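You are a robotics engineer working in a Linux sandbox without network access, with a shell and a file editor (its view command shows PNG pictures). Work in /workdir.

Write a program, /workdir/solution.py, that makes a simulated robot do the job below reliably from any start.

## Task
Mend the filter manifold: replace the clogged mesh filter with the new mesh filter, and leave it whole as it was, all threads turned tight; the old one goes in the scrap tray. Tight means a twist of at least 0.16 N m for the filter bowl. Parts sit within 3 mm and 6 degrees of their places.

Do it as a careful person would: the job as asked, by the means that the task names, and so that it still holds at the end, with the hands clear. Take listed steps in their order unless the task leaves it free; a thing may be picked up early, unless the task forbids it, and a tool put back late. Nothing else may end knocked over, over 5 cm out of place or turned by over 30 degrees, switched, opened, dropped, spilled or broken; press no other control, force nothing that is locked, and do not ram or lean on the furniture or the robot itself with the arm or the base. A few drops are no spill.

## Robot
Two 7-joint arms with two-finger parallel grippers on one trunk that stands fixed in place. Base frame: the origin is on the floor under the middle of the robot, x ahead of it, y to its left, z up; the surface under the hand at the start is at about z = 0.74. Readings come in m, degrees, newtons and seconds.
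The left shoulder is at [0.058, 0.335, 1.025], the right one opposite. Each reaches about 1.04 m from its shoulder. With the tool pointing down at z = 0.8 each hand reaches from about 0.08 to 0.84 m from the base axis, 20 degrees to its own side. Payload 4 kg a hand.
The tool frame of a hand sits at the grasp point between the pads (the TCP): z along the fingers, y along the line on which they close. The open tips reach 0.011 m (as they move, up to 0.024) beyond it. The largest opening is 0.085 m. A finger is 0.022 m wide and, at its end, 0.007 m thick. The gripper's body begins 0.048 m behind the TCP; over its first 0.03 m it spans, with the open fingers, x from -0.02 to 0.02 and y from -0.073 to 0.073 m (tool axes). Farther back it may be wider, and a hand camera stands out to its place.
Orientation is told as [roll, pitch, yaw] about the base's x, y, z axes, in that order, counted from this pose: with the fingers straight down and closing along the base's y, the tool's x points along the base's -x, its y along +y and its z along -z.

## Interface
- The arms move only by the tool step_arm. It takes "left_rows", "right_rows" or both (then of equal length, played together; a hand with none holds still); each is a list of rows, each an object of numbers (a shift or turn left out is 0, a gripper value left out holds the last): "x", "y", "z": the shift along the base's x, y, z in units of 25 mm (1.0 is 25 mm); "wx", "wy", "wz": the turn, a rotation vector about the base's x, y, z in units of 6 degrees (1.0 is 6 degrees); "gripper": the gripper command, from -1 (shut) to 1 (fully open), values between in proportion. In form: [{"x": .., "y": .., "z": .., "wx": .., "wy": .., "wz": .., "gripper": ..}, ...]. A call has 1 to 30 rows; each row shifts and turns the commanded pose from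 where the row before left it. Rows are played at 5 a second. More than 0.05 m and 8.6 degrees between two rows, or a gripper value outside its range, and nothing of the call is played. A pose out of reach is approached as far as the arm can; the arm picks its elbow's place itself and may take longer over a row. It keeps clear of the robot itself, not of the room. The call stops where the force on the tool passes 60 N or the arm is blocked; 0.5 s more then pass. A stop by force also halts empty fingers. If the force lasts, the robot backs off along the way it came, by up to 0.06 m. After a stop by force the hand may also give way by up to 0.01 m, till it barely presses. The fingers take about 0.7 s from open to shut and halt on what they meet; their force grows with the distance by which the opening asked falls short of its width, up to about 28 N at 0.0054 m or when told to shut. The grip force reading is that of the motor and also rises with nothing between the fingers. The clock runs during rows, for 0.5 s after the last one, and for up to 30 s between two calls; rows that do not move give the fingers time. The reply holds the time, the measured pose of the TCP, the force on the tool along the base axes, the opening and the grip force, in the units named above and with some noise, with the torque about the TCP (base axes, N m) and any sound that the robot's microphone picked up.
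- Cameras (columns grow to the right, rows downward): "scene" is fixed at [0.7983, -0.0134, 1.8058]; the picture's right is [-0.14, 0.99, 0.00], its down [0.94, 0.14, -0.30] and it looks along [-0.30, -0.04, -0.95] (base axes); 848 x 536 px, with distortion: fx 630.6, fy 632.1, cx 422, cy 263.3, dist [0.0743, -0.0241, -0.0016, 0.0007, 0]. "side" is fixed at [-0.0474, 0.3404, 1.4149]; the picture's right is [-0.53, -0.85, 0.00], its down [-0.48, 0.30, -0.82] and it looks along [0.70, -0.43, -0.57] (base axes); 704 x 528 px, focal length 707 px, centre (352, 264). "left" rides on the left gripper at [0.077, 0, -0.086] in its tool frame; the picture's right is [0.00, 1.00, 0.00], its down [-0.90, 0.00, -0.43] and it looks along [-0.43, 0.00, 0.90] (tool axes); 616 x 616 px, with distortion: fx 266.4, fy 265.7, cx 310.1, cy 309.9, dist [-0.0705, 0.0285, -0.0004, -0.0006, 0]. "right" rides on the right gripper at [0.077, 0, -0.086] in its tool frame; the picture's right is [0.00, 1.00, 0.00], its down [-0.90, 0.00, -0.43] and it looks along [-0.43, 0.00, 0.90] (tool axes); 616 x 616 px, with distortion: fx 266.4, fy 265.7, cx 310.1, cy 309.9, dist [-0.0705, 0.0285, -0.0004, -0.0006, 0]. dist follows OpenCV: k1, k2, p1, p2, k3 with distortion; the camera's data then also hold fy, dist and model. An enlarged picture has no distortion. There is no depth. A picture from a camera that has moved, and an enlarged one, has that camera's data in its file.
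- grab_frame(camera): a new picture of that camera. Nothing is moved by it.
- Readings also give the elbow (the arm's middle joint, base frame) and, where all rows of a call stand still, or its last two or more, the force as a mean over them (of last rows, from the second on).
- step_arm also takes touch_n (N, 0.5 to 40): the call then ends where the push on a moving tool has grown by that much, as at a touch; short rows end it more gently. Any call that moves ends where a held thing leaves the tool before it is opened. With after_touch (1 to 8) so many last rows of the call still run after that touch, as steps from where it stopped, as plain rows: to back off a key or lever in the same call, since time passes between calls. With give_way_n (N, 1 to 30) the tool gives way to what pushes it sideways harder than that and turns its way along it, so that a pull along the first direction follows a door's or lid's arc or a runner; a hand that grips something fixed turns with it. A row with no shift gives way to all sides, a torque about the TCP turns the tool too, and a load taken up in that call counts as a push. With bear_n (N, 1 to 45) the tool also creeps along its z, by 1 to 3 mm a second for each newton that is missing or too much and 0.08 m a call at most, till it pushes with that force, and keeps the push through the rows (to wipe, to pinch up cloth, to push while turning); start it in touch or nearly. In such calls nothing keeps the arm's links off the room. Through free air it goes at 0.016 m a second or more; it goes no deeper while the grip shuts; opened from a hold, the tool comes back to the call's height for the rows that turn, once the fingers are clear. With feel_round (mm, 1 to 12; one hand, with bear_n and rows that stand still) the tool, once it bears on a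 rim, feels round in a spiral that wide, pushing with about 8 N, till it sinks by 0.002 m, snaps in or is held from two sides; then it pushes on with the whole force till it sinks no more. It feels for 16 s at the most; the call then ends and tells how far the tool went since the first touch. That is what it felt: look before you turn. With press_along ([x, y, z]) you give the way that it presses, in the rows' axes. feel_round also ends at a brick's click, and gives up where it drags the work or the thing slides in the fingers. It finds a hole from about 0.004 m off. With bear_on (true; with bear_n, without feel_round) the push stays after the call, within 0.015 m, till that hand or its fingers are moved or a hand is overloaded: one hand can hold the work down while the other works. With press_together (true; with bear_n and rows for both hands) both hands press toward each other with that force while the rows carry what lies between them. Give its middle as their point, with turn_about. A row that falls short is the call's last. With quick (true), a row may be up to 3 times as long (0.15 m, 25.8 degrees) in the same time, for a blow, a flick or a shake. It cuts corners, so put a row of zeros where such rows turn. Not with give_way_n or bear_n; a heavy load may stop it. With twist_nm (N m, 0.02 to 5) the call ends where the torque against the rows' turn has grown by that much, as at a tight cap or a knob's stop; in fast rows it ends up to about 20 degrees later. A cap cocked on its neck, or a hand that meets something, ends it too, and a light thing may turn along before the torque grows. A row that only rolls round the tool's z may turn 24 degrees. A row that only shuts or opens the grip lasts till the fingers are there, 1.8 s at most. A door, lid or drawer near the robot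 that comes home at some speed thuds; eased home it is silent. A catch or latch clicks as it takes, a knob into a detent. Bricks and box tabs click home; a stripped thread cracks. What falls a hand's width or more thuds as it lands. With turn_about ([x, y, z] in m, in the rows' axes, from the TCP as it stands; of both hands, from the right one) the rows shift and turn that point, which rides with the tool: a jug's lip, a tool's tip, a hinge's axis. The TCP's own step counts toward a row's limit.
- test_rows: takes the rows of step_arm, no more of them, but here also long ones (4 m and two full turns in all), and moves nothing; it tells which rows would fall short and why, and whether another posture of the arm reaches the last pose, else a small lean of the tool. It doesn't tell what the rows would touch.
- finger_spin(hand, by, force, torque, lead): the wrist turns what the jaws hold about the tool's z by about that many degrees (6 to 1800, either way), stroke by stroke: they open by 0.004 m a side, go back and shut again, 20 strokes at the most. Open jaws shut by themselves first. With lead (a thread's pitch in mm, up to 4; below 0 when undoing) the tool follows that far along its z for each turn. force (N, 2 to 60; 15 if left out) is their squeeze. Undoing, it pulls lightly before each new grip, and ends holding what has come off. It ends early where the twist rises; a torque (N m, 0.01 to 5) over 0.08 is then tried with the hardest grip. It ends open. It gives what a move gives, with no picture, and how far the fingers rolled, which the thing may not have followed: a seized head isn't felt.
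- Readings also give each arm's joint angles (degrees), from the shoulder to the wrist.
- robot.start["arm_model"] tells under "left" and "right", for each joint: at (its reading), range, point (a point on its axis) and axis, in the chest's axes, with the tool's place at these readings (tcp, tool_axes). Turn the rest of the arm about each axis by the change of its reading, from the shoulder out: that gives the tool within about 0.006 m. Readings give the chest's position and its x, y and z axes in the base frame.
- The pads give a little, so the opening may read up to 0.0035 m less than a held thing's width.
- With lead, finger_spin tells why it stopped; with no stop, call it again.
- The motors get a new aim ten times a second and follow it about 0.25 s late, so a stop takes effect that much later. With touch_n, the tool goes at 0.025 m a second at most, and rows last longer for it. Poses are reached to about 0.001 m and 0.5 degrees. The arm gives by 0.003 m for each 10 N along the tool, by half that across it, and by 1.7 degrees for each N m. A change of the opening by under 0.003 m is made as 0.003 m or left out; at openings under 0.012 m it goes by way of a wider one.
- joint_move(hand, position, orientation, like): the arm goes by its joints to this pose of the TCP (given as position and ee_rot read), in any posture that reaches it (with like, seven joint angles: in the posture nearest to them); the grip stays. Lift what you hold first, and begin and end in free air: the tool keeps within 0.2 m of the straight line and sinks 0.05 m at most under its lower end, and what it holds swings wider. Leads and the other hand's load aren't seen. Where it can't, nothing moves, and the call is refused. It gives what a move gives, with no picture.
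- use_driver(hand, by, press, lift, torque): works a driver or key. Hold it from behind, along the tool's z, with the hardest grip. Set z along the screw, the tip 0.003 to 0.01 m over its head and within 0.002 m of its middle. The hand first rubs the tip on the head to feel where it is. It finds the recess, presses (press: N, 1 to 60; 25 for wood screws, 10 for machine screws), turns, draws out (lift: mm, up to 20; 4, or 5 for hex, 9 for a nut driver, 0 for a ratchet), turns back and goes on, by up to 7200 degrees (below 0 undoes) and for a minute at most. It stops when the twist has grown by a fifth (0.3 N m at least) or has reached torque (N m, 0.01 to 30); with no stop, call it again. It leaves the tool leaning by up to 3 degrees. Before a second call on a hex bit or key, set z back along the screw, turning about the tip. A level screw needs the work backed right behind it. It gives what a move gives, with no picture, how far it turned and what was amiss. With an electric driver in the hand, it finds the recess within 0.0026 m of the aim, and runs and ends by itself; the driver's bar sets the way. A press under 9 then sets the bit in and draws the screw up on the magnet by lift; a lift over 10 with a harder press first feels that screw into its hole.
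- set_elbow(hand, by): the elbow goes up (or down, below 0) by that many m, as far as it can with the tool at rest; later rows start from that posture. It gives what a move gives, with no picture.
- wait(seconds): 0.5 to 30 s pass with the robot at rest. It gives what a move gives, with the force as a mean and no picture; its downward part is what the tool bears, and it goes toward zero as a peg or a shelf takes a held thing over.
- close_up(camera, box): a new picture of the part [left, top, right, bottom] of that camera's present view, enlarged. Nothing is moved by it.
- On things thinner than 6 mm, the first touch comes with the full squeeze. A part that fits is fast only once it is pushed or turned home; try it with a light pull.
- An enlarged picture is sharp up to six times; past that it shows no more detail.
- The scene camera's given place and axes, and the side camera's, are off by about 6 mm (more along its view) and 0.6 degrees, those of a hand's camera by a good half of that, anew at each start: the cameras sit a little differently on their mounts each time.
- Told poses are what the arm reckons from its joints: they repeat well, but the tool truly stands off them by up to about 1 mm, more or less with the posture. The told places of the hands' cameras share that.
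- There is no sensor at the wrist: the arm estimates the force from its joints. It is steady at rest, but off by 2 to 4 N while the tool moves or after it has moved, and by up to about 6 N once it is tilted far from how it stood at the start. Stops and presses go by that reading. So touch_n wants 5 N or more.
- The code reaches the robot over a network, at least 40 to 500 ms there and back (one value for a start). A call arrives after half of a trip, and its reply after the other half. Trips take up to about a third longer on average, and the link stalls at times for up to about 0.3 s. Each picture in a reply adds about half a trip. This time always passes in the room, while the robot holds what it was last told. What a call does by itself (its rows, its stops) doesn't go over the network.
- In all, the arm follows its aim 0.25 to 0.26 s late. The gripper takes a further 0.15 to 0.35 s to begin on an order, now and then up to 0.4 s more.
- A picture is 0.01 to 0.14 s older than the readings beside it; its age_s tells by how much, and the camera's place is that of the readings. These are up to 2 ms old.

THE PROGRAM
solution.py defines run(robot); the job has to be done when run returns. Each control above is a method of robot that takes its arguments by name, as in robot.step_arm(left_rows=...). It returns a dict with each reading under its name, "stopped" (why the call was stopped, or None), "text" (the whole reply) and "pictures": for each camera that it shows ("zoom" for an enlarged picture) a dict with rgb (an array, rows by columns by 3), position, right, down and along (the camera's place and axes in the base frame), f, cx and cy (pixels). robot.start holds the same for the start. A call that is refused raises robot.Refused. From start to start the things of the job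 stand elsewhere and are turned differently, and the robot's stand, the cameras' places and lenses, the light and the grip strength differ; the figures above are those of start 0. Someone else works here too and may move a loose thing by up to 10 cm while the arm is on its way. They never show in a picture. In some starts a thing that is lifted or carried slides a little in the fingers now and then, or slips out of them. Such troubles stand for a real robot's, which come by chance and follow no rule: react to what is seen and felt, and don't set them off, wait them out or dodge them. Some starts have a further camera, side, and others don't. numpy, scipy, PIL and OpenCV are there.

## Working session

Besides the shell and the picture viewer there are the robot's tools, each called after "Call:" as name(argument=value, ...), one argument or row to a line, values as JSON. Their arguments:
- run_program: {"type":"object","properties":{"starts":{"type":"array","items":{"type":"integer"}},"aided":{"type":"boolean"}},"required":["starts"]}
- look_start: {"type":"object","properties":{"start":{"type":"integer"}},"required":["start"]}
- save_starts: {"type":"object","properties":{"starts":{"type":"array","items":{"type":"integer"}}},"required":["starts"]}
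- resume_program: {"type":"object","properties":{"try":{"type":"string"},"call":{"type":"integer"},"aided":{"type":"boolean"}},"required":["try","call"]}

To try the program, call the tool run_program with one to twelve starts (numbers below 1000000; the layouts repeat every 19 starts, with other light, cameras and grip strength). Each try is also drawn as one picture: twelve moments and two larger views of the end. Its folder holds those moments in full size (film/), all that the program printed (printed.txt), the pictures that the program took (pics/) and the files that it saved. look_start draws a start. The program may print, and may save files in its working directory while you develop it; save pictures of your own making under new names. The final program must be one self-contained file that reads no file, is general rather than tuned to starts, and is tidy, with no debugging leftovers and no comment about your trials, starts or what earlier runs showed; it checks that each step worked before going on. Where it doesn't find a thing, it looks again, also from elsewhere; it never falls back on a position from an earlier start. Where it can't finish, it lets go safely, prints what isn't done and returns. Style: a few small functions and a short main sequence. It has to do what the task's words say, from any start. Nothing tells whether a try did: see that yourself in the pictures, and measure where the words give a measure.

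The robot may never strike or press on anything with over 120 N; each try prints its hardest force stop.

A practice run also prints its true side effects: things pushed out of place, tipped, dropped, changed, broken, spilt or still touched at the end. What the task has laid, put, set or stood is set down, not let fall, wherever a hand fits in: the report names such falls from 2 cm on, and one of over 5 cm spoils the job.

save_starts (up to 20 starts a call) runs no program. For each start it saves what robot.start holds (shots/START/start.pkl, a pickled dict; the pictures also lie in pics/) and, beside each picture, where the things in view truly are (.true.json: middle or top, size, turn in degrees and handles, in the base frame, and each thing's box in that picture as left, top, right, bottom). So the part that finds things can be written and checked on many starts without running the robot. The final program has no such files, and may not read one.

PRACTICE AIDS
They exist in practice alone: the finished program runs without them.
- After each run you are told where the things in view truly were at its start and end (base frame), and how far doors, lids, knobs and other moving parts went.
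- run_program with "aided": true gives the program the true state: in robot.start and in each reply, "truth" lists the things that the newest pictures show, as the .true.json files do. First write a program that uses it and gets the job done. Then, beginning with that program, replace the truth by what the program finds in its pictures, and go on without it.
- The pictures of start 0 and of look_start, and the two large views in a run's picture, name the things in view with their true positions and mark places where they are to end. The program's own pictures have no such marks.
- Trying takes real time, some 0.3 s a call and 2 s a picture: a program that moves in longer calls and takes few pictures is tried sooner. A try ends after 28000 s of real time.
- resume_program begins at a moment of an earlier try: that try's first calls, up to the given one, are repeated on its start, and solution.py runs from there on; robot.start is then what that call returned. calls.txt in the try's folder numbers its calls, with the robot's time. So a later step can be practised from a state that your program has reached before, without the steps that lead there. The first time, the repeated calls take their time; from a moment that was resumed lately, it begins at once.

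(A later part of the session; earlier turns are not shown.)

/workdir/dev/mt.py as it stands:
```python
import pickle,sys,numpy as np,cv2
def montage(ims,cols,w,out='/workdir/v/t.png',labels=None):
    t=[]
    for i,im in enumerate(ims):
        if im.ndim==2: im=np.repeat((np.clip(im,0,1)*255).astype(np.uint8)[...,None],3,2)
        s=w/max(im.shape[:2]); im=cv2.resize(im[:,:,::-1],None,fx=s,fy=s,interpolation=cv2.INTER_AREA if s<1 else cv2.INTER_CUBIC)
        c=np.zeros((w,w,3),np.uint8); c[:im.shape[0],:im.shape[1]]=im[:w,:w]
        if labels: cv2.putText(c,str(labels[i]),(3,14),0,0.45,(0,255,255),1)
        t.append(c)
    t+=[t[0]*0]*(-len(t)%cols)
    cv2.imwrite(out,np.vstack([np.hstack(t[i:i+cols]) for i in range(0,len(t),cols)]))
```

```bash
cd /workdir && sed -n 861,1320p src/main.py
```

```text
            order = np.argsort(length(cells - near) + length(cells - point) - self.hand.faces(cells))
            point, cells = cells[order[0]], cells[order[1:]]
            if self.hand.faces(point) or self.face(point, 0.27, turn, 15):
                view = self.hand.view(point, 0.09 + 3.5 * part.half)
                cells = cells[view.sample(view.free, np.vstack([point, cells])[:, None] + reach).min(1)[1:] < 0.5]
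                for other, place in self.places.items():
                    fill(view.free, view.project(other.outline(place)), 0)
                yield Sight(part, view, point)

    def candidates(self, part, near, heights):
        """Places that look like the part: first round a point, then all over the bench, from ever new sides."""
        right, left = self.hands
        cells, near = grid(np.arange(0.2, 1, 0.05), np.arange(-0.8, 0.81, 0.05), [BENCH]), np.r_[near[:2], BENCH]
        cells = cells[look_up(heights, cells) < BLOCK_TOP + 0.02]
        close, right_side, left_side = length(cells - near) < 0.3, cells[:, 1] < 0.3, cells[:, 1] > 0.1
        for hand, chosen, turn in ((right, close, 45), (right, right_side, 135), (left, left_side, 45),
                                   (right, right_side, 315), (left, left_side, 225)):
            self.use(hand)
            for sight in self.sweep(part, cells[chosen], near, turn):
                places = [fit_resting([sight], place) for place in sight.guesses(heights) if sight.match(place) > 0.3]
                likely = [place for place in places if sight.match(place) > 0.55 or belief([sight], place) > 0.4]
                yield from sorted(likely, key=lambda place: -belief([sight], place))

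    def find(self, part, near, *guesses, floor=BENCH):
        """Find a part at one of the guessed places, or else anywhere on the bench."""
        self.places.pop(part, None)
        heights, tried = np.maximum(self.heights(), floor), []
        for place in chain(guesses, self.candidates(part, near, heights)):
            if all(length(place.centre - centre) > 0.02 for centre in tried):
                if self.inspect(part, place, heights):
                    return
                tried.append(place.centre)
        raise Unfinished(f'the {part.name} is nowhere in reach')

    def find_again(self, part, near):
        """Find a part on the manifold, where it was last seen, or else round a point."""
        seat = self.seat(part)
        last = self.places.pop(part, seat)
        self.use(self.hands[0])
        sights = [self.sight(part, seat.centre) for turn in (45, 135) if self.face(seat.centre, 0.13, turn)]
        if sights and part is SPRING:
            seat = fit(sights, seat, 0.004 * np.eye(3)[:2])
        if belief(sights, seat) > part.sure:
            self.places[part] = seat
        else:
            self.find(part, near, *([] if length(last.centre - seat.centre) < 0.015 else [last]))

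    def glance(self, part):
        """Check from where the hand is that a part is at its place."""
        place = self.places[part]
        sight = self.sight(part, place.centre)
        if self.is_on_stem(part):
            there = belief([sight], place, 0.5) > part.sure
        else:
            there = sight.match(place, 0.5) > max(0.4, sight.match(fit_resting([sight], place), 0.5) - 0.18)
        if not there:
            raise Mishap(f'the {part.name} is not at its place')

    def find_tray(self):
        near = self.tray[0] if self.tray else self.axis
        for distance, turn in product((0.2, 0.32), (45, 180, 315)):
            tray = self.face(near + BENCH * UP, distance, turn) and see_tray(self.hand.view())
            if tray:
                self.tray = tray
                return
        raise Unfinished('the scrap tray is not in sight')

    def survey(self):
        for hand in reversed(self.hands):
            hand.go_home()
        self.use(self.hand)
        views = self.hand.first_views
        for corners in [slab(np.zeros(3), 0, (-0.1, 0.17), (-0.6, 0.6), 0.9), *see_leaflet(views[0])]:
            build_up(self.fixtures, corners)
        self.find(BOWL, views[0].on_level(views[0].middle - [0, 190], BENCH), floor=BLOCK_TOP)
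        self.axis, self.tight_height = self.places[BOWL].centre * [1, 1, 0], self.places[BOWL].centre[2]
        for corners in see_manifold(views, self.axis):
            build_up(self.fixtures, corners)
        self.bare = see_bare(views, self.axis + grid(*[np.arange(-0.3, 0.31, 0.03)] * 2, [BENCH]))
        self.tray = next(filter(None, map(see_tray, views)), None)
        if not self.tray:
            self.find_tray()
        self.find(NEW, self.axis)
        self.feel_axis()
        self.places.update({part: self.seat(part) for part in (BOWL, SPRING, OLD)})

    # moving the parts

    def usable(self, hand, poses, body, part, held):
        """For each pose, a cost that grows with strain and nearness to things; endless if it cannot be taken."""
        costs = np.maximum(hand.strain(poses), hand.strain(self.above(poses, held)))
        costs[costs > 1] = np.inf
        for margin, cost in ((0.003, np.inf), (0.012, 0.5)):
            costs[lowest(poses, body, self.heights(margin, [part])) > poses[..., 2] - 0.001] += cost
        return costs

    def best_rest(self, hand, held, spots, lean, start):
        """Spot and yaw at which a held part is best set down, coming from a pose; None if there is none."""
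        yaws = np.arange(0, 360, 15)
        poses = held.poses(spots, yaws, lean)
        if abs(poses[0, 4]) > 95:
            return None
        body = gripper_points(held.part.width, held.part.width + 0.012)
        costs = self.usable(hand, poses, body, held.part, held)
        costs += np.abs(wrapped(poses[:, 3] - start[3])) / 180 + np.repeat(np.arange(len(spots)), len(yaws)) / 10
        if lean:  # it should come to lie so that it can be stood up next
            later = poses * [1, 1, 1, 1, 0] + np.array([[[0, 0, 0.01, 0, -lean / 2]], [[0, 0, 0.01, 180, lean / 2]]])
            costs += 3 * self.usable(self.hands[0], later, body, held.part, None).min(0).clip(0, 2)
        for i in np.argsort(costs)[:6]:
            if costs[i] < np.inf and hand.route(start, self.above(poses[i], held), *self.clearance(held)) is not None:
                return spots[i // len(yaws)], yaws[i % len(yaws)]
        return None

    def plan(self, hand, part, spots, lean, most_tilt):
        """The grasp with the least tilt, at both ends, from which the part can be set on one of the spots."""
        place, options = self.places[part], []
        axes = [place.axis] if part is BOWL or place.stands else [place.axis, -place.axis]
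        for axis, tilt in product(axes, range(-60, 51, 10)):
            for grasp, offset in grasps(part, Place(place.centre, axis), tilt):
                held = hold_at(part, Place(place.centre, axis), grasp[:3], tool_axes(grasp))
                tilts = np.array([tilt, held.poses(spots[:1], [0], lean)[0, 4]])
                if abs(tilts[1]) <= most_tilt:
                    options.append((np.maximum(tilts, -1.3 * tilts) @ [0.02, 0.05] + 30 * offset, grasp, held))
        for play in (0.012, 0.005) if options else ():
            opening, poses = part.width + 2 * play, np.array([grasp for _, grasp, _ in options])
            costs = self.usable(hand, poses, gripper_points(part.width, opening), part, None)
            costs += np.abs(wrapped(poses[:, 3] - hand.pose[3])) / 180 + [cost for cost, _, _ in options]
            hopeless = []
            for i in np.argsort(costs)[:np.isfinite(costs).sum()]:
                cost, grasp, held = options[i]
                if hopeless.count(round(cost, 2)) < 2:
                    rest = self.best_rest(hand, held, spots, lean, self.above(grasp, held))
                    if rest:
                        self.places[part] = Place(place.centre, tool_axes(grasp) @ held.place.axis)
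                        return Plan(grasp, opening, *rest, lean)
                    hopeless.append(round(cost, 2))
        return None

    def choose(self, part, goal):
        """A hand and a plan that take the part to its goal, or to where it is better placed for that."""
        there, bench = goal.spots(part), self.bench_spots(part)
        if self.places[part].stands and self.places[part].axis[2] > 0:
            ways = [(there, 0, 32), (there, 0, 72), (bench, 0, 62)]
        else:
            ways = [(there, 0, 52), (bench, 0, 62), (there, 0, 72), (bench, 0, 82), (bench, 90, 52), (bench, -90, 52)]
            if goal is self.scrap:
                ways[:0] = [(there, 90, 42), (there, -90, 42)]
        for way, hand in product(ways, self.hands):
            plan = len(way[0]) and self.plan(hand, part, *way)
            if plan:
                return hand, plan
        return None, None

    def choose_rake(self, part):
        """A hand and a stroke of its shut fingers that leave a lying part with more room, or nearer by."""
        place, body = self.places[part], gripper_points(0)
        floor = place.centre[2] - part.extent(place.axis)
        room = MAP_CELL * cv2.distanceTransform(np.uint8(self.heights(0, [part]) < floor + 0.006), cv2.DIST_L2, 5)
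        handy = self.axis + BENCH * UP - 0.16 * heading(0)

        def promise(way):
            points = place.centre + grid((-part.half, 0, part.half), (0.01, 0.03)) @ [place.axis, way]
            return np.sqrt(look_up(room, points).clip(0, 0.1)).mean() - 0.5 * length(place.centre + 0.04 * way - handy)

        ways = sorted((heading(bearing(place.axis) + turn) for turn in range(0, 360, 90)), key=promise, reverse=True)
        for way, hand in product([way for way in ways if promise(way) > promise(0 * way)], self.hands):
            starts = rakes(part, place, way)
            strokes = starts + np.linspace(0, 0.05, 5)[:, None, None] * np.r_[way, 0, 0]
            costs = self.usable(hand, strokes, body, part, None).max(0) + np.abs(starts[:, 4]) / 40
            if costs.min() < np.inf:
                return hand, strokes[:, costs.argmin()]
        return None, None

    def pick(self, part, plan):
        hand = self.hand
        self.travel(self.above(plan.grasp, None))
        self.glance(part)
        hand.jaws(plan.opening)
        if hand.lower(plan.grasp) > 0.004:
            raise Mishap(f'something is in the way of the {part.name}')
        hand.jaws(0)
        if not hand.holds(part):
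            raise Mishap(f'the jaws missed the {part.name}')
        centre, axis = hold_at(part, self.places.pop(part), hand.position, hand.axes).place
        self.held = Hold(part, Place(centre * [1, 0, 1], unit(axis * [1, 0, 1])))

    def rake(self, part, stroke):
        hand, way = self.hand, (stroke[-1] - stroke[0])[:3]
        self.travel(self.above(stroke[0], None))
        hand.jaws(0)
        hand.lower(stroke[0])
        hand.follow(stroke[1:], 0.004, touch_n=20)
        self.let_go()
        self.find(part, self.places[part].centre, self.places[part]._replace(centre=self.places[part].centre + way / 2))

    def check_grip(self):
        """See how the held part sits in the jaws, which it may have slid or swung in."""
        (part, (centre, axis)), hand = self.held, self.hand
        place = Place(hand.position + hand.axes @ centre, hand.axes @ axis)
        sight, pivot = self.sight(part, place.centre), hand.axes[:, 1]
        self.check_hold()
        if part is BOWL:  # the shadows on the manifold are as dark as the bowl
            fill(sight.view.free, sight.view.project(self.axis + grid((-0.06, 0.06), (-0.09, 0.09), (BENCH, BLOCK_TOP))), 0)
        slid = fit([sight], place, [0.008 * place.axis])
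        swung = fit([sight], slid, [0.008 * place.axis, 0.003 * np.cross(pivot, place.axis)], [4 * pivot])
        place = swung if sight.match(swung, 0.3) > sight.match(slid, 0.3) + 0.045 else slid
        if sight.match(place, 0.3) > 0.5:
            self.held = hold_at(part, place, hand.position, hand.axes)

    def set_down(self, spot, yaw, lean):
        hand, part = self.hand, self.held.part
        self.travel(self.above(self.held.poses([spot], [yaw], lean)[0], self.held))
        self.check_grip()
        pose = self.held.poses([spot], [yaw], lean)[0]
        self.travel(self.above(pose, self.held))
        if hand.lower(pose, beyond=0.015) > 0.003 and length((spot - self.axis)[:2]) < 0.001:
            self.check_hold()
            hand.feel_in()
        self.check_hold()
        if not -0.012 < hand.position[2] - pose[2] < 0.006:
            raise Mishap(f'the {part.name} did not come to rest where it should')
        axis = heading(yaw) * np.sign(lean) if lean else UP
        self.places[part], self.held = Place(spot + part.extent(axis) * UP, axis), None
        hand.jaws(part.width + 0.016)
        self.rise()
        hand.jaws(FULL_GAP)
        self.glance(part)

    def let_go(self):
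        """Set down whatever the hand still holds, and lift the open hand clear."""
        hand = self.hand
        if self.held and hand.holds(self.held.part):
            with suppress(Mishap):
                self.rise()
                rest = self.best_rest(hand, self.held, self.bench_spots(self.held.part), 0, hand.pose)
                if rest:
                    self.set_down(*rest, 0)
        if self.held and hand.holds(self.held.part):
            hand.lower(hand.at_height(BENCH + 0.02))
        self.held = None
        if hand.gap > 0.005:
            hand.jaws(min(FULL_GAP, hand.gap + 0.016))
        hand.follow([self.above(hand.pose, None)], 0.02)
        hand.jaws(FULL_GAP)

    def recover(self, part):
        """After a mishap, learn anew where the part is, and the spring that the bowl may have hit."""
        near = self.hand.position
        self.let_go()
        self.find_again(part, near)
        if part is BOWL and not self.is_on_stem(BOWL) and self.is_on_stem(SPRING):
            self.find_again(SPRING, self.axis)

    def carry(self, part, goal):
        """Take a part to its goal, or a step toward it; tell whether a hand could take it as it lies."""
        hand, plan = self.choose(part, goal)
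        if plan:
            self.use(hand)
            try:
                self.pick(part, plan)
                self.set_down(plan.spot, plan.yaw, plan.lean)
            except Mishap as mishap:
                print(f'Trying again: {mishap}.')
                self.recover(part)
                if isinstance(mishap, Slip) and goal is self.scrap and goal.has(part):
                    self.carry(part, goal)  # it is to be set down there, not to fall in
        return bool(plan)

    def make_room(self, part):
        """Move a loose part that crowds this one, or else rake this one out."""
        centre = self.places[part].centre
        for other in (BOWL, NEW, SPRING):
            crowds = other is not part and length(self.places[other].centre - centre) < 0.04 + 2 * other.half
            if crowds and not self.is_on_stem(other) and self.carry(other, self.aside):
                return
        hand, stroke = self.choose_rake(part)
        if not hand:
            raise Unfinished(f'no hand can take the {part.name} as it lies')
        self.use(hand)
        with suppress(Mishap):
            self.rake(part, stroke)

    def bring(self, parts, goal):
        """Move the parts to the goal in their order, till they are all there."""
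        for _ in range(12 + len(parts)):
            part = next((part for part in parts if not goal.has(part)), None)
            if part is None:
                return
            if part is BOWL and self.is_on_stem(BOWL):
                self.unscrew()
            if not self.carry(part, goal):
                self.make_room(part)
        raise Unfinished(f'the {part.name} is not {goal.name}')

    def discard(self):
        for _ in range(4):
            self.find_tray()
            if self.is_in_tray(OLD):
                return
            self.bring([OLD], self.scrap)
        raise Unfinished('the clogged mesh filter is not in the scrap tray')

    # the thread

    def straddle_bowl(self, turn, height):
        self.use(self.hands[0])
        centre = self.axis + height * UP
        pose = np.r_[centre + (BOWL.hold - 0.001) * UP, self.hand.yaw_at(centre, turn), 0]
        self.travel(self.above(pose, None))
        self.hand.jaws(BOWL.width + 0.02)
        if self.hand.lower(pose) > 0.004:
            raise Unfinished('the jaws do not go round the filter bowl')
        return pose

    def grip_bowl(self, pose):
        self.hand.follow([pose])
        self.hand.jaws(0)
        if not self.hand.holds(BOWL):
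            raise Unfinished('the jaws do not hold the filter bowl')

    def shift_grip(self, degrees):
        self.hand.jaws(BOWL.width + 0.02)
        self.hand.roll(degrees)

    def feel_axis(self):
        """Pinch the fixed bowl from four sides: the jaws draw the hand onto the thread's axis."""
        pose, shift = self.straddle_bowl(60, self.tight_height), np.zeros(3)
        for turn in (-90, -90, -90, 0):
            self.grip_bowl(pose)
            across = unit(self.hand.axes[:, 1] * [1, 1, 0])
            shift += across * ((self.hand.position - self.axis) @ across) / 2
            self.shift_grip(turn)
            pose[3] += turn
        self.axis = self.axis + shift

    def comes_off(self):
        resting = self.hand.pose
        self.hand.follow([self.hand.at_height(resting[2] + 0.011)], 0.003, touch_n=12)
        lift = self.hand.position[2] - resting[2]
        self.hand.lower(resting)
        return lift > 0.008

    def unscrew(self):
        """Turn the bowl till a light pull lifts it, and leave it resting on the neck."""
        pose = self.straddle_bowl(330, self.tight_height)
        for count in range(10):
            self.grip_bowl(pose)
            self.hand.roll(STROKE)
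            if count >= 5 and self.comes_off():
                self.let_go()
                return
            self.shift_grip(-STROKE)
            pose[2] += PITCH * STROKE / 360 * (count < 4)
        raise Unfinished('the filter bowl does not come off')

    def tighten(self):
        """Screw the bowl on till it takes the full twist; tell whether it then stands as low as it did."""
        hand, pose = self.hands[0], self.straddle_bowl(30, BOWL.seat)
        for _ in range(4):
            self.grip_bowl(pose)
            hand.step([{'z': -0.1}])
            hand.roll(-STROKE)
            self.shift_grip(STROKE)
            pose[2] -= PITCH * STROKE / 360
        hand.roll(-60)
        for _ in range(6):
            hand.reply = hand.robot.finger_spin(hand=hand.side, by=360, force=30, torque=TWIST, lead=1000 * PITCH)
            if hand.reply['stopped'] and abs(hand.reply['fingers rolled']) < 6:
                break
        else:
            self.let_go()
            return False
        self.let_go()
        self.find(BOWL, self.axis, Place(self.axis + self.tight_height * UP, UP))
        return abs(self.places[BOWL].centre[2] - self.tight_height) < 0.0025

    def reassemble(self):
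        for _ in range(3):
            self.bring([NEW, SPRING, BOWL], self.manifold)
            if self.tighten():
                return
            self.bring([BOWL], self.aside)
            self.find_again(SPRING, self.axis)
        raise Unfinished('the filter bowl is not tight')

    def withdraw(self):
        self.let_go()
        self.hand.follow([self.hand.at_height(self.hand.position[2] + 0.03)])


def run(robot):
    job = Job(robot)
    try:
        job.survey()
        job.bring([BOWL, SPRING], job.aside)
        job.discard()
        job.reassemble()
        print('Done: the new filter is in, the bowl is tight and the old filter is in the scrap tray.')
    except (Unfinished, Mishap, robot.Refused) as reason:
        print(f'Not done: {reason}.')
    job.withdraw()
```

```bash
cd /workdir && ls; ls dev; ls runs | tail -30; cat dev/build.sh; cat dev/nt.sh; cat dev/lg.sh; cat dev/hooks.py; cat dev/inject.py
```

```text
__pycache__
dev
pics
runs
shots
solution.py
src
start0
v
M.pkl
W.pkl
Z.pkl
base.py
build.sh
cover.py
e1.py
e2.py
e3.py
e4.py
e5.py
ed.py
ev1.py
ev2.py
ev3.py
ev4.py
ev5.py
hooks.py
inject.py
lg.sh
m.py
mock.py
mounts.pkl
mt.py
nt.sh
p1.py
prep.py
sh.py
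sh.sh
slips.py
t1.py
t2.py
t3.py
t4.py
t5.py
t6.py
vis.py
009_start0
010_start0
010_start11
010_start3
010_start6
011_start20
011_start21
011_start22
011_start23
011_start24
011_start25
011_start26
011_start27
011_start28
011_start29
011_start30
011_start31
012_start20
013_start32
013_start33
013_start34
013_start35
013_start36
013_start37
013_start38
013_start39
013_start40
013_start41
013_start42
013_start43
#!/bin/bash
# build.sh [seed]: dev build; with a seed also induced troubles
cd /workdir
cat src/main.py dev/hooks.py > solution.py
if [ -n "$1" ]; then echo "SEED = $1" >> solution.py; cat ${2:-dev/inject.py} >> solution.py; fi
python -m py_compile solution.py && echo built
#!/bin/bash
# log without successful travels, from the unscrew on
for r in "$@"; do W=${W:-190} dev/lg.sh . $r | awk '/^==/{print} / unscrew/{on=1} on && (!/ travel / || /EXC/) && !/ lower .*-> -?0\.000/ && !/ (let_go|recover|pick) /' ; done
#!/bin/bash
# usage: lg.sh pattern run...
p=$1; shift
for r in "$@"; do echo "== $r"; grep -E "$p" runs/$r/log.txt | sed -E 's/; the commanded pose[^[]*/ /; s/the force on the tool changed by as much as was asked/TOUCH/; s/ \(right hand\)//; s/ -> None//; s/, / /g; s/ cpu [0-9.]+//; s/step_arm stopped in row//; s/ +/ /g; s/ yaw -?[0-9]+\/-?[0-9.]+$//; s/^ ([0-9]+)\/[0-9]+/\1/' | cut -c1-${W:-200}; done


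# ======== dev hooks
import time as _time, pickle as _pickle, traceback as _tb, functools as _ft
_log = open('log.txt', 'w'); _T0 = _time.time(); _S = dict(job=None, truth={}, shots=[], depth=0)
def log(*a): print(*a, file=_log, flush=True)
def _f(x):
    if isinstance(x, Part): return x.name.split()[0] if 'mesh' in x.name else x.name.split()[1]
    if isinstance(x, Place): return 'P(%s|%s)' % (_f(x.centre), _f(np.round(x.axis, 2)))
    if isinstance(x, Hand): return x.side
    if isinstance(x, Goal): return x.name
    if isinstance(x, np.ndarray):
        return '[' + ' '.join(('%.4f' % v).rstrip('0').replace('0.', '.', 1) if abs(v) < 1 else '%.3f' % v if abs(v) < 2 else '%.0f' % v for v in x) + ']' if x.ndim == 1 else 'arr%s' % (x.shape,)
    if isinstance(x, (list, tuple)): return '(' + ','.join(map(_f, x[:6])) + ')'
    if isinstance(x, float): return '%.4g' % x
    return str(x)[:60]
def _tr(part):
    t = _S['truth'].get(part.name); return t and (np.array(t['centre']), t['tilt'], t['yaw'])
def _err(part, place):
    t = _tr(part)
    return 'err %s tilt %.0f/%s yaw %.0f/%s' % (np.round((place.centre - t[0]) * 1e3, 1), angle(place.axis, UP), t[1], bearing(place.axis), t[2]) if t else ''
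def _wrap(cls, name, after=None):
    f = getattr(cls, name)
    @_ft.wraps(f)
    def g(self, *a, **k):
        job = _S['job']; c0 = _time.process_time(); _S['depth'] += 1; r = None
        try:
            r = f(self, *a, **k); return r
        except Exception as e:
            r = 'EXC ' + str(e); raise
        finally:
            _S['depth'] -= 1
            try: x = after(self, r, *a) if after else ''
            except Exception as e: x = 'hookerr %r' % e
            log(' ' * _S['depth'] + '%.0f/%.0f' % (job.hand.reply['clock'], _time.time() - _T0), name, ' '.join(map(_f, a)), '->', _f(r), x, 'cpu %.1f' % (_time.process_time() - c0))
    setattr(cls, name, g)
def _state(h): return '%s gap %.4f F%s j%s' % (_f(h.pose), h.gap, h.reply[h.side + '_contact_force'], np.round(h.reply[h.side + '_joint angles']).astype(int).tolist())
class _Spy:
    def __init__(s, robot): s._r = robot
    def __getattr__(s, n):
        v = getattr(s._r, n)
        if not callable(v) or n == 'Refused': return v
        def g(**k):
            r = (n == 'step_arm' and '_inject' in globals() and _inject(s._r, k)) or v(**k)
            if n == 'close_up':
                _S['truth'] = {t['name']: t for t in r.get('truth', []) if 'centre' in t}; _S['box'] = k['box']
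            if r.get('stopped') or n == 'finger_spin': log('      STOP', n, str(r['stopped'])[:150], r.get('fingers rolled', ''), r.get('strokes', ''), _f(np.array(r[_S['job'].hand.side + '_position'])), r[_S['job'].hand.side + '_contact_force'], r[_S['job'].hand.side + '_torque'][2])
            return r
        return g
_view = Hand.view
def _view2(self, *a):
    v = _view(self, *a); j = _S['job']
    _S['shots'].append(dict(origin=v.origin, axes=v.axes, focal=v.focal, middle=v.middle, balance=self.balance, args=a, pose=self.pose, tool=self.axes, gap=self.gap, truth=_S['truth'], clock=self.reply['clock'],
        jpg=cv2.imencode('.jpg', np.clip(v.rgb / self.balance + .5, 0, 255).astype(np.uint8), [1, 97])[1], free=cv2.imencode('.png', v.free.astype(np.uint8))[1],
        held=j.held and (j.held.part.name, tuple(j.held.place)), caller=[f.name for f in _tb.extract_stack() if f.name not in ('g', '_view2', 'sight', '_sight2', '<listcomp>')][-1]))
    return v
Hand.view = _view2
_sight = Job.sight
def _sight2(self, part, point):
    s = _S['sight'] = _sight(self, part, point); _S['shots'][-1]['part'] = part.name; return s
Job.sight = _sight2
_rec = recognise
def recognise(sights, guesses):
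    p = _rec(sights, guesses); log('      recognise #%d' % (len(_S['shots']) - 1), _f(p), 'belief %.2f' % belief(sights, p), [(round(float(s.match(p)), 2), round(float(s.marks(p)), 2)) for s in sights], _err(sights[0].part, p)); return p
_bel = belief
def belief(sights, place, *a):
    b = _bel(sights, place, *a)
    if _tb.extract_stack()[-2].name == 'find_again': log('      seat belief #%d %.2f' % (len(_S['shots']) - 1, b), _err(sights[0].part, place))
    return b
def _inhand(j, r):
    h = j.hand; p = Place(h.position + h.axes @ j.held.place.centre, h.axes @ j.held.place.axis)
    return '#%d %s match %.2f %s' % (len(_S['shots']) - 1, _f(j.held.place), _S['sight'].match(p, .4), _err(j.held.part, p))
_wrap(Hand, 'go_home', lambda h, r: _state(h)); _wrap(Hand, 'calibrate', lambda h, r: '%s %s' % (np.round(h.mount[:3] * 1e3, 1), np.round(np.degrees(h.mount[3:]), 2)))
_wrap(Hand, 'lower', lambda h, r, *a: _state(h)); _wrap(Hand, 'feel_in', lambda h, r, *a: _state(h) + ' | ' + ' '.join(l for l in h.reply['text'].split('\n') if not l.startswith(('left', 'right', 'chest', 'clock', 'truth')))[:300])
_wrap(Job, 'travel', lambda j, r, *a: _state(j.hand))
_wrap(Job, 'glance', lambda j, r, p: '#%d match %.2f marks %.2f %s' % (len(_S['shots']) - 1, _S['sight'].match(j.places[p], .5), _S['sight'].marks(j.places[p]), _err(p, j.places[p])))
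_wrap(Job, 'check_grip', _inhand); _wrap(Job, 'pick', lambda j, r, *a: 'gap %.4f' % j.hand.gap)
_wrap(Job, 'survey', lambda j, r: 'tray %s bare %d' % (_f(j.tray), len(j.bare)))
_wrap(Job, 'tighten', lambda j, r: 'dz %.4f' % (j.places[BOWL].centre[2] - j.tight_height))
for _n in 'find find_again choose choose_rake rake set_down let_go recover unscrew find_tray comes_off'.split(): _wrap(Job, _n)
_wrap(Job, 'feel_axis', lambda j, r: 'seen %s felt %s true %s' % (_f(j.places[BOWL].centre), _f(j.axis), _tr(BOWL) and _f(_tr(BOWL)[0])))
_init = Job.__init__
def _init2(self, robot): _S['job'] = self; _init(self, robot)
Job.__init__ = _init2
_run = run
def run(robot):
    try: _run(_Spy(robot))
    except Exception: log(_tb.format_exc()); print('CRASH', _tb.format_exc()[-300:])
    j = _S['job']
    _pickle.dump(dict(shots=_S['shots'], fixtures=cv2.imencode('.png', np.round(j.fixtures * 1e4).astype(np.uint16))[1], axis=j.axis, tray=j.tray, bare=j.bare), open('shots.pkl', 'wb'))


# ======== practice-only troubles, to exercise the recovery
_I = dict(budget=None, drops=0, rng=None)
P_DROP, MAX_DROPS, P_OFF, P_MOVED, P_RAKE = 0.45, 3, 0.2, 0.05, 0.6
def _rng():
    if _I['rng'] is None: _I['rng'] = np.random.default_rng(int(abs(_S['job'].hands[0].robot.start['right_position'][0]) * 1e4) + SEED)
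    return _I['rng']
_pick = Job.pick
def _pick2(self, part, plan):
    _pick(self, part, plan)
    _I['budget'] = int(_rng().integers(8, 17)) if _rng().random() < P_DROP and _I['drops'] < MAX_DROPS else None
Job.pick = _pick2
def _inject(robot, k):
    j = _S['job']; key = j.hand.side + '_rows'
    if not j.held or _I['budget'] is None or len(k) > 1 or key not in k: return None
    rows = k[key]; n = _I['budget']
    if len(rows) <= n: _I['budget'] -= len(rows); return None
    _I['budget'] = None; _I['drops'] += 1
    r = robot.step_arm(**{key: rows[:n] + [dict(rows[n], gripper=2 * (j.held.part.width + 0.007) / FULL_GAP - 1)] + rows[n + 1:n + 3]})
    r = robot.step_arm(**{key: [{'gripper': -1}]}); r['stopped'] = 'INJECTED drop of ' + j.held.part.name
    t = [t for t in robot.grab_frame(camera='scene').get('truth', []) if t['name'] == j.held.part.name]
    log('DROP', j.held.part.name, t and (t[0]['centre'], t[0]['tilt'], t[0]['yaw']))
    return r
_cg = Job.check_grip
def _cg2(self):
    _cg(self)
    if length((self.hand.position - self.axis)[:2]) < 0.03 and _rng().random() < P_OFF:
        d = heading(_rng().uniform(0, 360)) * _rng().uniform(0.0035, 0.006); log('OFFSET', _f(d))
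        self.held = Hold(self.held.part, Place(self.held.place.centre + d @ self.hand.axes, self.held.place.axis))
Job.check_grip = _cg2
_ch = Job.choose
def _ch2(self, part, goal):
    if not self.is_on_stem(part) and _rng().random() < P_MOVED:
        d = heading(_rng().uniform(130, 300)) * _rng().uniform(0.02, 0.1); log('MOVED', part.name, _f(d))
        self.places[part] = Place(self.places[part].centre + d, self.places[part].axis)
    if not self.places[part].stands and part not in _I.setdefault('raked', set()):
        _I['raked'].add(part)
        if _rng().random() < P_RAKE: log('FORCED no plan'); return None, None
    return _ch(self, part, goal)
Job.choose = _ch2
```

```bash
cd /workdir && W=220 dev/lg.sh . 013_start41 | tail -40
```

```text
== 013_start41
0 go_home [.3594 .4799 1.120 50 -.2] gap 0.0850 F[2.3 -0.1 0.8] j[-35 3 -8 90 0 87 156]
7 go_home [.359 -.481 1.120 -50 .] gap 0.0850 F[0.6 -0.1 -0.8] j[-44 4 -18 89 1 87 156]
31 calibrate [ 1.6 -0.3 3.5] [-0.06 0.06 0.26]
48 travel [.3198 -.1194 .9426 -6 .] [.3198 -.1194 .9436 -6 -.] gap 0.0850 F[0.9 0.5 -0.8] j[-16 50 -97 114 50 80 77]
53 travel [.3198 -.1194 .9426 -96 .] [.3201 -.1192 .9418 -96 .] gap 0.0850 F[1.0 -0.8 0.3] j[-15 30 -76 114 33 63 9]
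58 travel [.3198 -.1194 .9426 -186 .] [.3197 -.1195 .9432 174 .2] gap 0.0850 F[1.1 1.2 -1.6] j[-2 18 -51 114 16 56 -63]
64 travel [.3198 -.1194 .9426 -276 .] [.3199 -.1196 .9433 84 .] gap 0.0850 F[0.1 0.6 -2.2] j[13 13 -31 114 8 54 -144]
 recognise #9 P([.269 -.1298 .8094]|[-.53 -.08 .84]) belief 0.67 [(0.62 0.66) (0.58 1.0) (0.72 0.0) (0.76 1.0)] err [-406. -94.8 -31.6] tilt 33/0
65 find bowl [.5715 -.0467 .74] 
92 travel [.3636 -.2704 1.006 -39 10] [.3639 -.2706 1.007 -39 10] gap 0.0850 F[1.7 1.6 -0.5] j[-56 21 -96 114 33 70 89]
100 travel [.4033 .0037 1.006 -4 10] [.4031 .0034 1.006 -5 10] gap 0.0850 F[1.4 -0.7 -2.0] j[8 38 -71 88 46 80 91]
106 travel [.661 .1067 .9003 -11 20] [.6614 .1061 .9 -11 20] gap 0.0850 F[0.9 0.5 -2.3] j[30 67 -52 37 66 82 108]
112 travel [.696 .0545 .9003 -101 -20] [.6963 .0539 .9003 -101 -20] gap 0.0850 F[1.2 -0.3 -2.1] j[12 67 -52 38 33 72 41]
118 travel [.661 .1067 .9003 -191 -20] [.6613 .1071 .9001 169 -20] gap 0.0850 F[1.3 1.0 -1.6] j[38 62 -18 37 34 74 -63]
126 travel [.696 .0545 .9003 -281 20] [.6955 .0545 .8993 79 20] gap 0.0850 F[0.4 0.3 -1.2] j[20 61 -15 38 -3 70 -127]
 recognise #23 P([.7035 .097 .7787]|[. . 1.000]) belief 0.88 [(0.86 1.0) (0.87 1.0) (0.88 1.0) (0.89 1.0)] err [ 0.5 -0. 0.7] tilt 0/0
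127 find new [.269 -.1298 .] 
144 travel [.269 -.1298 .9068 -16 .] [.2685 -.1295 .9067 -16 -.1] gap 0.0850 F[1.0 0.4 -1.4] j[-15 36 -85 124 42 60 71]
150 lower [.269 -.1298 .8324 -16 .] -> -0.0006816 [.2691 -.1305 .8317 -16 -.1] gap 0.0644 F[1.9 1.1 -0.2] j[-4 41 -70 131 56 49 60]
152 feel_axis -> EXC the jaws do not hold the filter bowl seen [.269 -.1298 .8094] felt [.269 -.1298 .] true [.675 -.035 .841]
152/366 survey -> EXC the jaws do not hold the filter bowl tray ([.6951 .196 .],89.78,[.0617 .0702]) bare 146
155/370 let_go 
```

```bash
cd /workdir && W=220 dev/lg.sh . 013_start35 | tail -50; W=220 dev/lg.sh . 013_start43 | tail -40
```

```text
== 013_start35
0 go_home [.3594 .4806 1.120 50 .1] gap 0.0851 F[0.8 0.8 -0.5] j[-38 3 -11 90 1 87 156]
8 go_home [.3597 -.4803 1.120 -50 -.1] gap 0.0851 F[2.3 1.3 -1.0] j[-35 3 -8 90 0 87 156]
34 calibrate [ 3.1 1.9 -0.8] [-0.01 -0.26 0.17]
45 travel [.5229 -.0357 .9709 -12 .] [.5221 -.0356 .9703 -12 -.4] gap 0.0851 F[0.3 -0.6 0.2] j[2 59 -83 68 59 96 98]
50 travel [.5229 -.0357 .9709 -102 .] [.5236 -.0355 .9708 -102 .3] gap 0.0851 F[0.5 -0.4 0.6] j[4 51 -67 68 46 87 15]
55 travel [.5229 -.0357 .9709 -192 .] [.5233 -.0355 .9708 168 .1] gap 0.0851 F[1.7 0.6 -0.4] j[10 44 -47 69 31 80 -66]
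61 travel [.5229 -.0357 .9709 -282 .] [.5236 -.0355 .9709 78 -.] gap 0.0851 F[1.8 -0.4 -1.0] j[19 39 -26 69 17 76 -146]
 recognise #9 P([.5237 -.0358 .8403]|[. . 1.000]) belief 0.91 [(0.81 1.0) (0.89 1.0) (0.92 1.0) (0.81 1.0)] err [-1.3 -0.8 -0.7] tilt 0/0
62 find bowl [.5695 -.051 .74] 
88 travel [.6155 .0562 .9079 -10 .] [.6152 .0552 .9076 -10 -.2] gap 0.0851 F[1.0 1.2 -1.4] j[22 69 -66 32 59 96 118]
94 travel [.6155 .0562 .9079 -100 .] [.6164 .0556 .9073 -100 .2] gap 0.0851 F[1.8 -0.6 -0.1] j[23 68 -59 32 52 94 30]
100 travel [.6155 .0562 .9079 -190 .] [.615 .0559 .9077 170 -.2] gap 0.0851 F[0.4 0.4 -0.8] j[24 65 -50 33 45 92 -59]
106 travel [.6155 .0562 .9079 -280 .] [.6162 .0558 .9084 80 .2] gap 0.0851 F[0.1 -0.7 0.2] j[26 63 -37 33 32 90 -145]
 recognise #14 P([.6167 .0564 .7784]|[. . 1.000]) belief 0.83 [(0.79 1.0) (0.83 1.0) (0.82 1.0) (0.81 1.0)] err [-1.3 0.4 0.4] tilt 0/0
107 find new [.5237 -.0358 .] 
124 travel [.5237 -.0358 .9354 -27 .] [.5237 -.0348 .9357 -27 .5] gap 0.0851 F[3.0 1.3 -0.6] j[1 62 -83 72 62 93 81]
129 lower [.5237 -.0358 .8633 -27 .] -> 0.0001751 [.523 -.0361 .8635 -27 -.2] gap 0.0640 F[3.0 1.0 0.2] j[0 68 -81 78 67 86 77]
152 feel_axis seen [.5237 -.0358 .8403] felt [.5242 -.035 .] true [.525 -.035 .841]
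152/378 survey tray ([.5446 .1942 .],89.46,[.0636 .0721]) bare 250
156 travel [.5242 -.035 .944 -297 .] [.5243 -.0347 .9443 63 .2] gap 0.0644 F[2.2 0.2 0.7] j[67 57 82 74 -57 92 -111]
161 lower [.5242 -.035 .8633 -297 .] -> -0.001125 [.5244 -.0349 .8622 63 -.2] gap 0.0644 F[1.2 0.1 0.3] j[68 63 78 81 -61 84 -108]
 STOP 3: TOUCH [.5238 -.0349 .8706] [1.3 -0.5 -0.3] 0.09
244 lower [.5245 -.0357 .8698 3 -.2] -> 0.0008 [.5238 -.0349 .8706 3 .] gap 0.0448 F[1.3 -0.5 -0.3] j[2 60 -67 78 55 78 113]
244 comes_off -> True 
249 let_go 
249/605 unscrew 
249/609 choose bowl set aside -> (right,([.5242 -.035 .8801 345 .],0.0683,[.3737 -.1258 .74],345,0)) 
254 travel [.5242 -.035 .944 345 .] [.5249 -.0348 .9439 -15 -.] gap 0.0851 F[1.8 0.4 -1.5] j[3 53 -67 71 48 84 101]
255 glance bowl #15 match 0.90 marks 1.00 err [-0.8 -0. 0. ] tilt 0/0
260 lower [.5242 -.035 .8801 345 .] -> 5.164e-06 [.5253 -.0351 .8801 -15 .] gap 0.0684 F[3.7 0.3 0.6] j[3 57 -64 76 51 76 98]
262/633 pick bowl ([.5242 -.035 .8801 345 .],0.0683,[.3737 -.1258 .74],345,0) gap 0.0448
DROP filter bowl ([0.525 -0.035 0.849] 0 -96.0)
 STOP step_arm INJECTED drop of filter bowl [.525 -.0354 .988] [2.0 -1.1 -2.7] -0.05
267 travel [.3748 -.1261 .844 345 .] -> EXC the filter bowl slipped out [.525 -.0354 .988 -15 .] gap 0.0000 F[2.0 -1.1 -2.7] j[4 51 -68 66 46 90 103]
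267/648 set_down [.3737 -.1258 .74] 345 0 -> EXC the filter bowl slipped out 
270 let_go 
272 travel [.5242 -.035 .979 -12 .] [.5237 -.0351 .979 -12 .] gap 0.0851 F[2.2 -0.4 -0.1] j[4 51 -68 67 46 88 105]
278 travel [.5242 -.035 .979 -102 .] [.5244 -.0353 .978 -102 -.1] gap 0.0851 F[1.5 -0.6 -0.5] j[9 44 -49 68 32 81 24]
 seat belief #17 0.85 err [-0.8 -0. 0. ] tilt 0/0
279 find_again bowl [.525 -.0354 .988] 
279/671 recover bowl 
286 travel [.5242 -.035 .944 -297 .] [.5244 -.0357 .9434 63 .1] gap 0.0851 F[2.8 -1.2 -0.6] j[31 37 -2 73 1 70 -150]
291 lower [.5242 -.035 .8633 -297 .] -> 0.0001751 [.5246 -.0354 .8635 63 -.3] gap 0.0644 F[1.1 -0.7 0.0] j[32 42 -1 79 1 59 -150]
294/699 unscrew -> EXC the jaws do not hold the filter bowl 
298/707 let_go 
57 travel [.6502 -.0224 .9432 -197 .] [.6504 -.0226 .9434 163 .1] gap 0.0852 F[-1.1 -1.8 -2.3] j[15 65 -61 32 53 97 -61]
62 travel [.6502 -.0224 .9432 -287 .] [.6507 -.0221 .943 73 .] gap 0.0852 F[-1.9 -1.5 -0.5] j[16 63 -52 33 45 95 -149]
 recognise #9 P([.6263 -.0354 .8414]|[. . 1.000]) belief 0.92 [(0.86 1.0) (0.93 1.0) (0.92 1.0) (0.79 1.0)] err [ 1.3 -0.4 0.4] tilt 0/0
64 find bowl [.5686 -.0536 .74] 
109 travel [.5032 .1029 1.006 -4 10] [.5039 .1032 1.005 -4 10] gap 0.0852 F[-2.3 0.5 -0.9] j[24 60 -82 54 71 100 100]
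116 travel [.6855 -.2711 .908 -39 .] [.6851 -.2717 .9078 -39 -.3] gap 0.0852 F[-1.6 -1.0 -1.5] j[-17 69 -81 52 68 96 106]
121 travel [.6855 -.2711 .908 -129 .] [.6852 -.2712 .9082 -129 -.1] gap 0.0852 F[-0.9 -1.0 -0.5] j[-16 66 -71 52 59 91 19]
127 travel [.6855 -.2711 .908 -219 .] [.6859 -.2714 .9083 141 .] gap 0.0852 F[-0.7 -1.7 -1.0] j[-14 61 -58 52 48 86 -68]
132 travel [.6855 -.2711 .908 -309 .] [.6858 -.2713 .9081 51 -.1] gap 0.0852 F[0.1 -2.7 -1.9] j[-10 57 -43 52 36 82 -152]
 recognise #23 P([.6843 -.2708 .7799]|[. . 1.000]) belief 0.90 [(0.88 1.0) (0.91 1.0) (0.89 1.0) (0.88 1.0)] err [1.3 0.2 1.9] tilt 0/0
133 find new [.6263 -.0354 .] 
153 travel [.6263 -.0354 .9364 -32 .] [.6265 -.0351 .9367 -32 -.2] gap 0.0852 F[-1.2 -1.9 2.0] j[8 68 -81 45 68 99 94]
158 lower [.6263 -.0354 .8644 -32 .] -> 0.0003398 [.6263 -.0356 .8647 -32 .2] gap 0.0639 F[-1.0 -0.5 0.4] j[5 73 -80 54 70 92 90]
183 feel_axis seen [.6263 -.0354 .8414] felt [.6256 -.0347 .] true [.625 -.035 .841]
183/422 survey tray ([.6465 .1952 .],89.61,[.0623 .0715]) bare 251
186 travel [.6256 -.0347 .944 -302 .] [.6259 -.0344 .9448 58 .2] gap 0.0644 F[0.1 -2.2 0.2] j[47 59 64 48 -51 94 -128]
191 lower [.6256 -.0347 .8644 -302 .] -> -6.019e-05 [.6255 -.0347 .8643 58 -.2] gap 0.0644 F[-0.7 -2.9 -1.5] j[49 64 63 56 -53 85 -124]
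281 lower [.6256 -.035 .8714 -1.700 -.1] -> 0.0001 [.6256 -.0345 .8715 -1.500 .] gap 0.0449 F[-2.8 -1.8 -1.3] j[9 64 -58 52 51 84 127]
281 comes_off -> True 
285 let_go 
285/640 unscrew 
285/644 choose bowl set aside -> (right,([.6256 -.0347 .8801 . .],0.0683,[.4763 -.0954 .74],315,0)) 
291 travel [.6256 -.0347 .944 . .] [.6262 -.0349 .9449 .2009 .5] gap 0.0852 F[-1.2 -2.4 -1.6] j[10 60 -59 45 48 91 132]
292 glance bowl #24 match 0.93 marks 1.00 err [0.6 0.3 0. ] tilt 0/0
298 lower [.6256 -.0347 .8801 . .] -> -0.0008948 [.6255 -.0352 .8792 -.0997 -.1] gap 0.0683 F[-0.9 -2.9 1.1] j[9 64 -59 52 51 85 129]
300/669 pick bowl ([.6256 -.0347 .8801 . .],0.0683,[.4763 -.0954 .74],315,0) gap 0.0449
DROP filter bowl ([0.625 -0.035 0.849] 0 -94.0)
 STOP step_arm INJECTED drop of filter bowl [.6257 -.0351 .9871] [-2.3 -1.1 -1.7] -0.04
305 travel [.4762 -.0952 .8438 315 -.1] -> EXC the filter bowl slipped out [.6257 -.0351 .9871 -.0998 -.1] gap 0.0000 F[-2.3 -1.1 -1.7] j[13 59 -59 38 47 98 135]
305/682 set_down [.4763 -.0954 .74] 315 0 -> EXC the filter bowl slipped out 
309 let_go 
310 travel [.6256 -.0347 .979 -17 .] [.6253 -.0344 .9791 -17 -.2] gap 0.0848 F[-1.0 -2.0 0.0] j[13 59 -58 39 47 97 118]
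316 travel [.6256 -.0347 .979 -107 .] [.6251 -.0345 .9784 -107 .] gap 0.0848 F[-1.1 -2.9 -0.9] j[15 55 -44 40 35 93 31]
 seat belief #26 0.86 err [0.6 0.3 0. ] tilt 0/0
318 find_again bowl [.6257 -.0351 .9871] 
318/705 recover bowl 
325 travel [.6256 -.0347 .944 -302 .] [.6252 -.0345 .9446 58 .3] gap 0.0852 F[-2.1 -2.0 -1.0] j[24 51 -9 46 7 83 -153]
331 lower [.6256 -.0347 .8644 -302 .] -> 0.00144 [.6256 -.0342 .8658 58 -.2] gap 0.0639 F[-2.2 -2.2 -0.3] j[24 54 -10 54 9 72 -154]
334/731 unscrew -> EXC the jaws do not hold the filter bowl 
339/739 let_go 
```

```bash
cd /workdir && ls runs/013_start35; tail -12 runs/013_start35/calls.txt | cut -c1-300; tail -12 runs/013_start43/calls.txt | cut -c1-300; python dev/sh.py 4 400 013_start41:0,1,5,6,7,8,9
```

```text
calls.txt
film
film.png
log.txt
pics
printed.txt
shots.pkl
solution.py
127 277.5 s step_arm
128 278.7 s wait
129 278.9 s close_up
130 285.5 s step_arm
131 287.1 s step_arm
132 291.2 s step_arm
133 292.1 s step_arm
134 293.9 s step_arm
135 295.3 s step_arm
136 297.1 s step_arm
137 298.4 s step_arm
138 299.5 s step_arm
143 316.4 s step_arm
144 317.7 s wait
145 318.0 s close_up
146 324.6 s step_arm
147 326.0 s step_arm
148 330.9 s step_arm
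149 332.0 s step_arm
150 334.1 s step_arm
151 335.4 s step_arm
152 337.3 s step_arm
153 338.7 s step_arm
154 339.9 s step_arm
```

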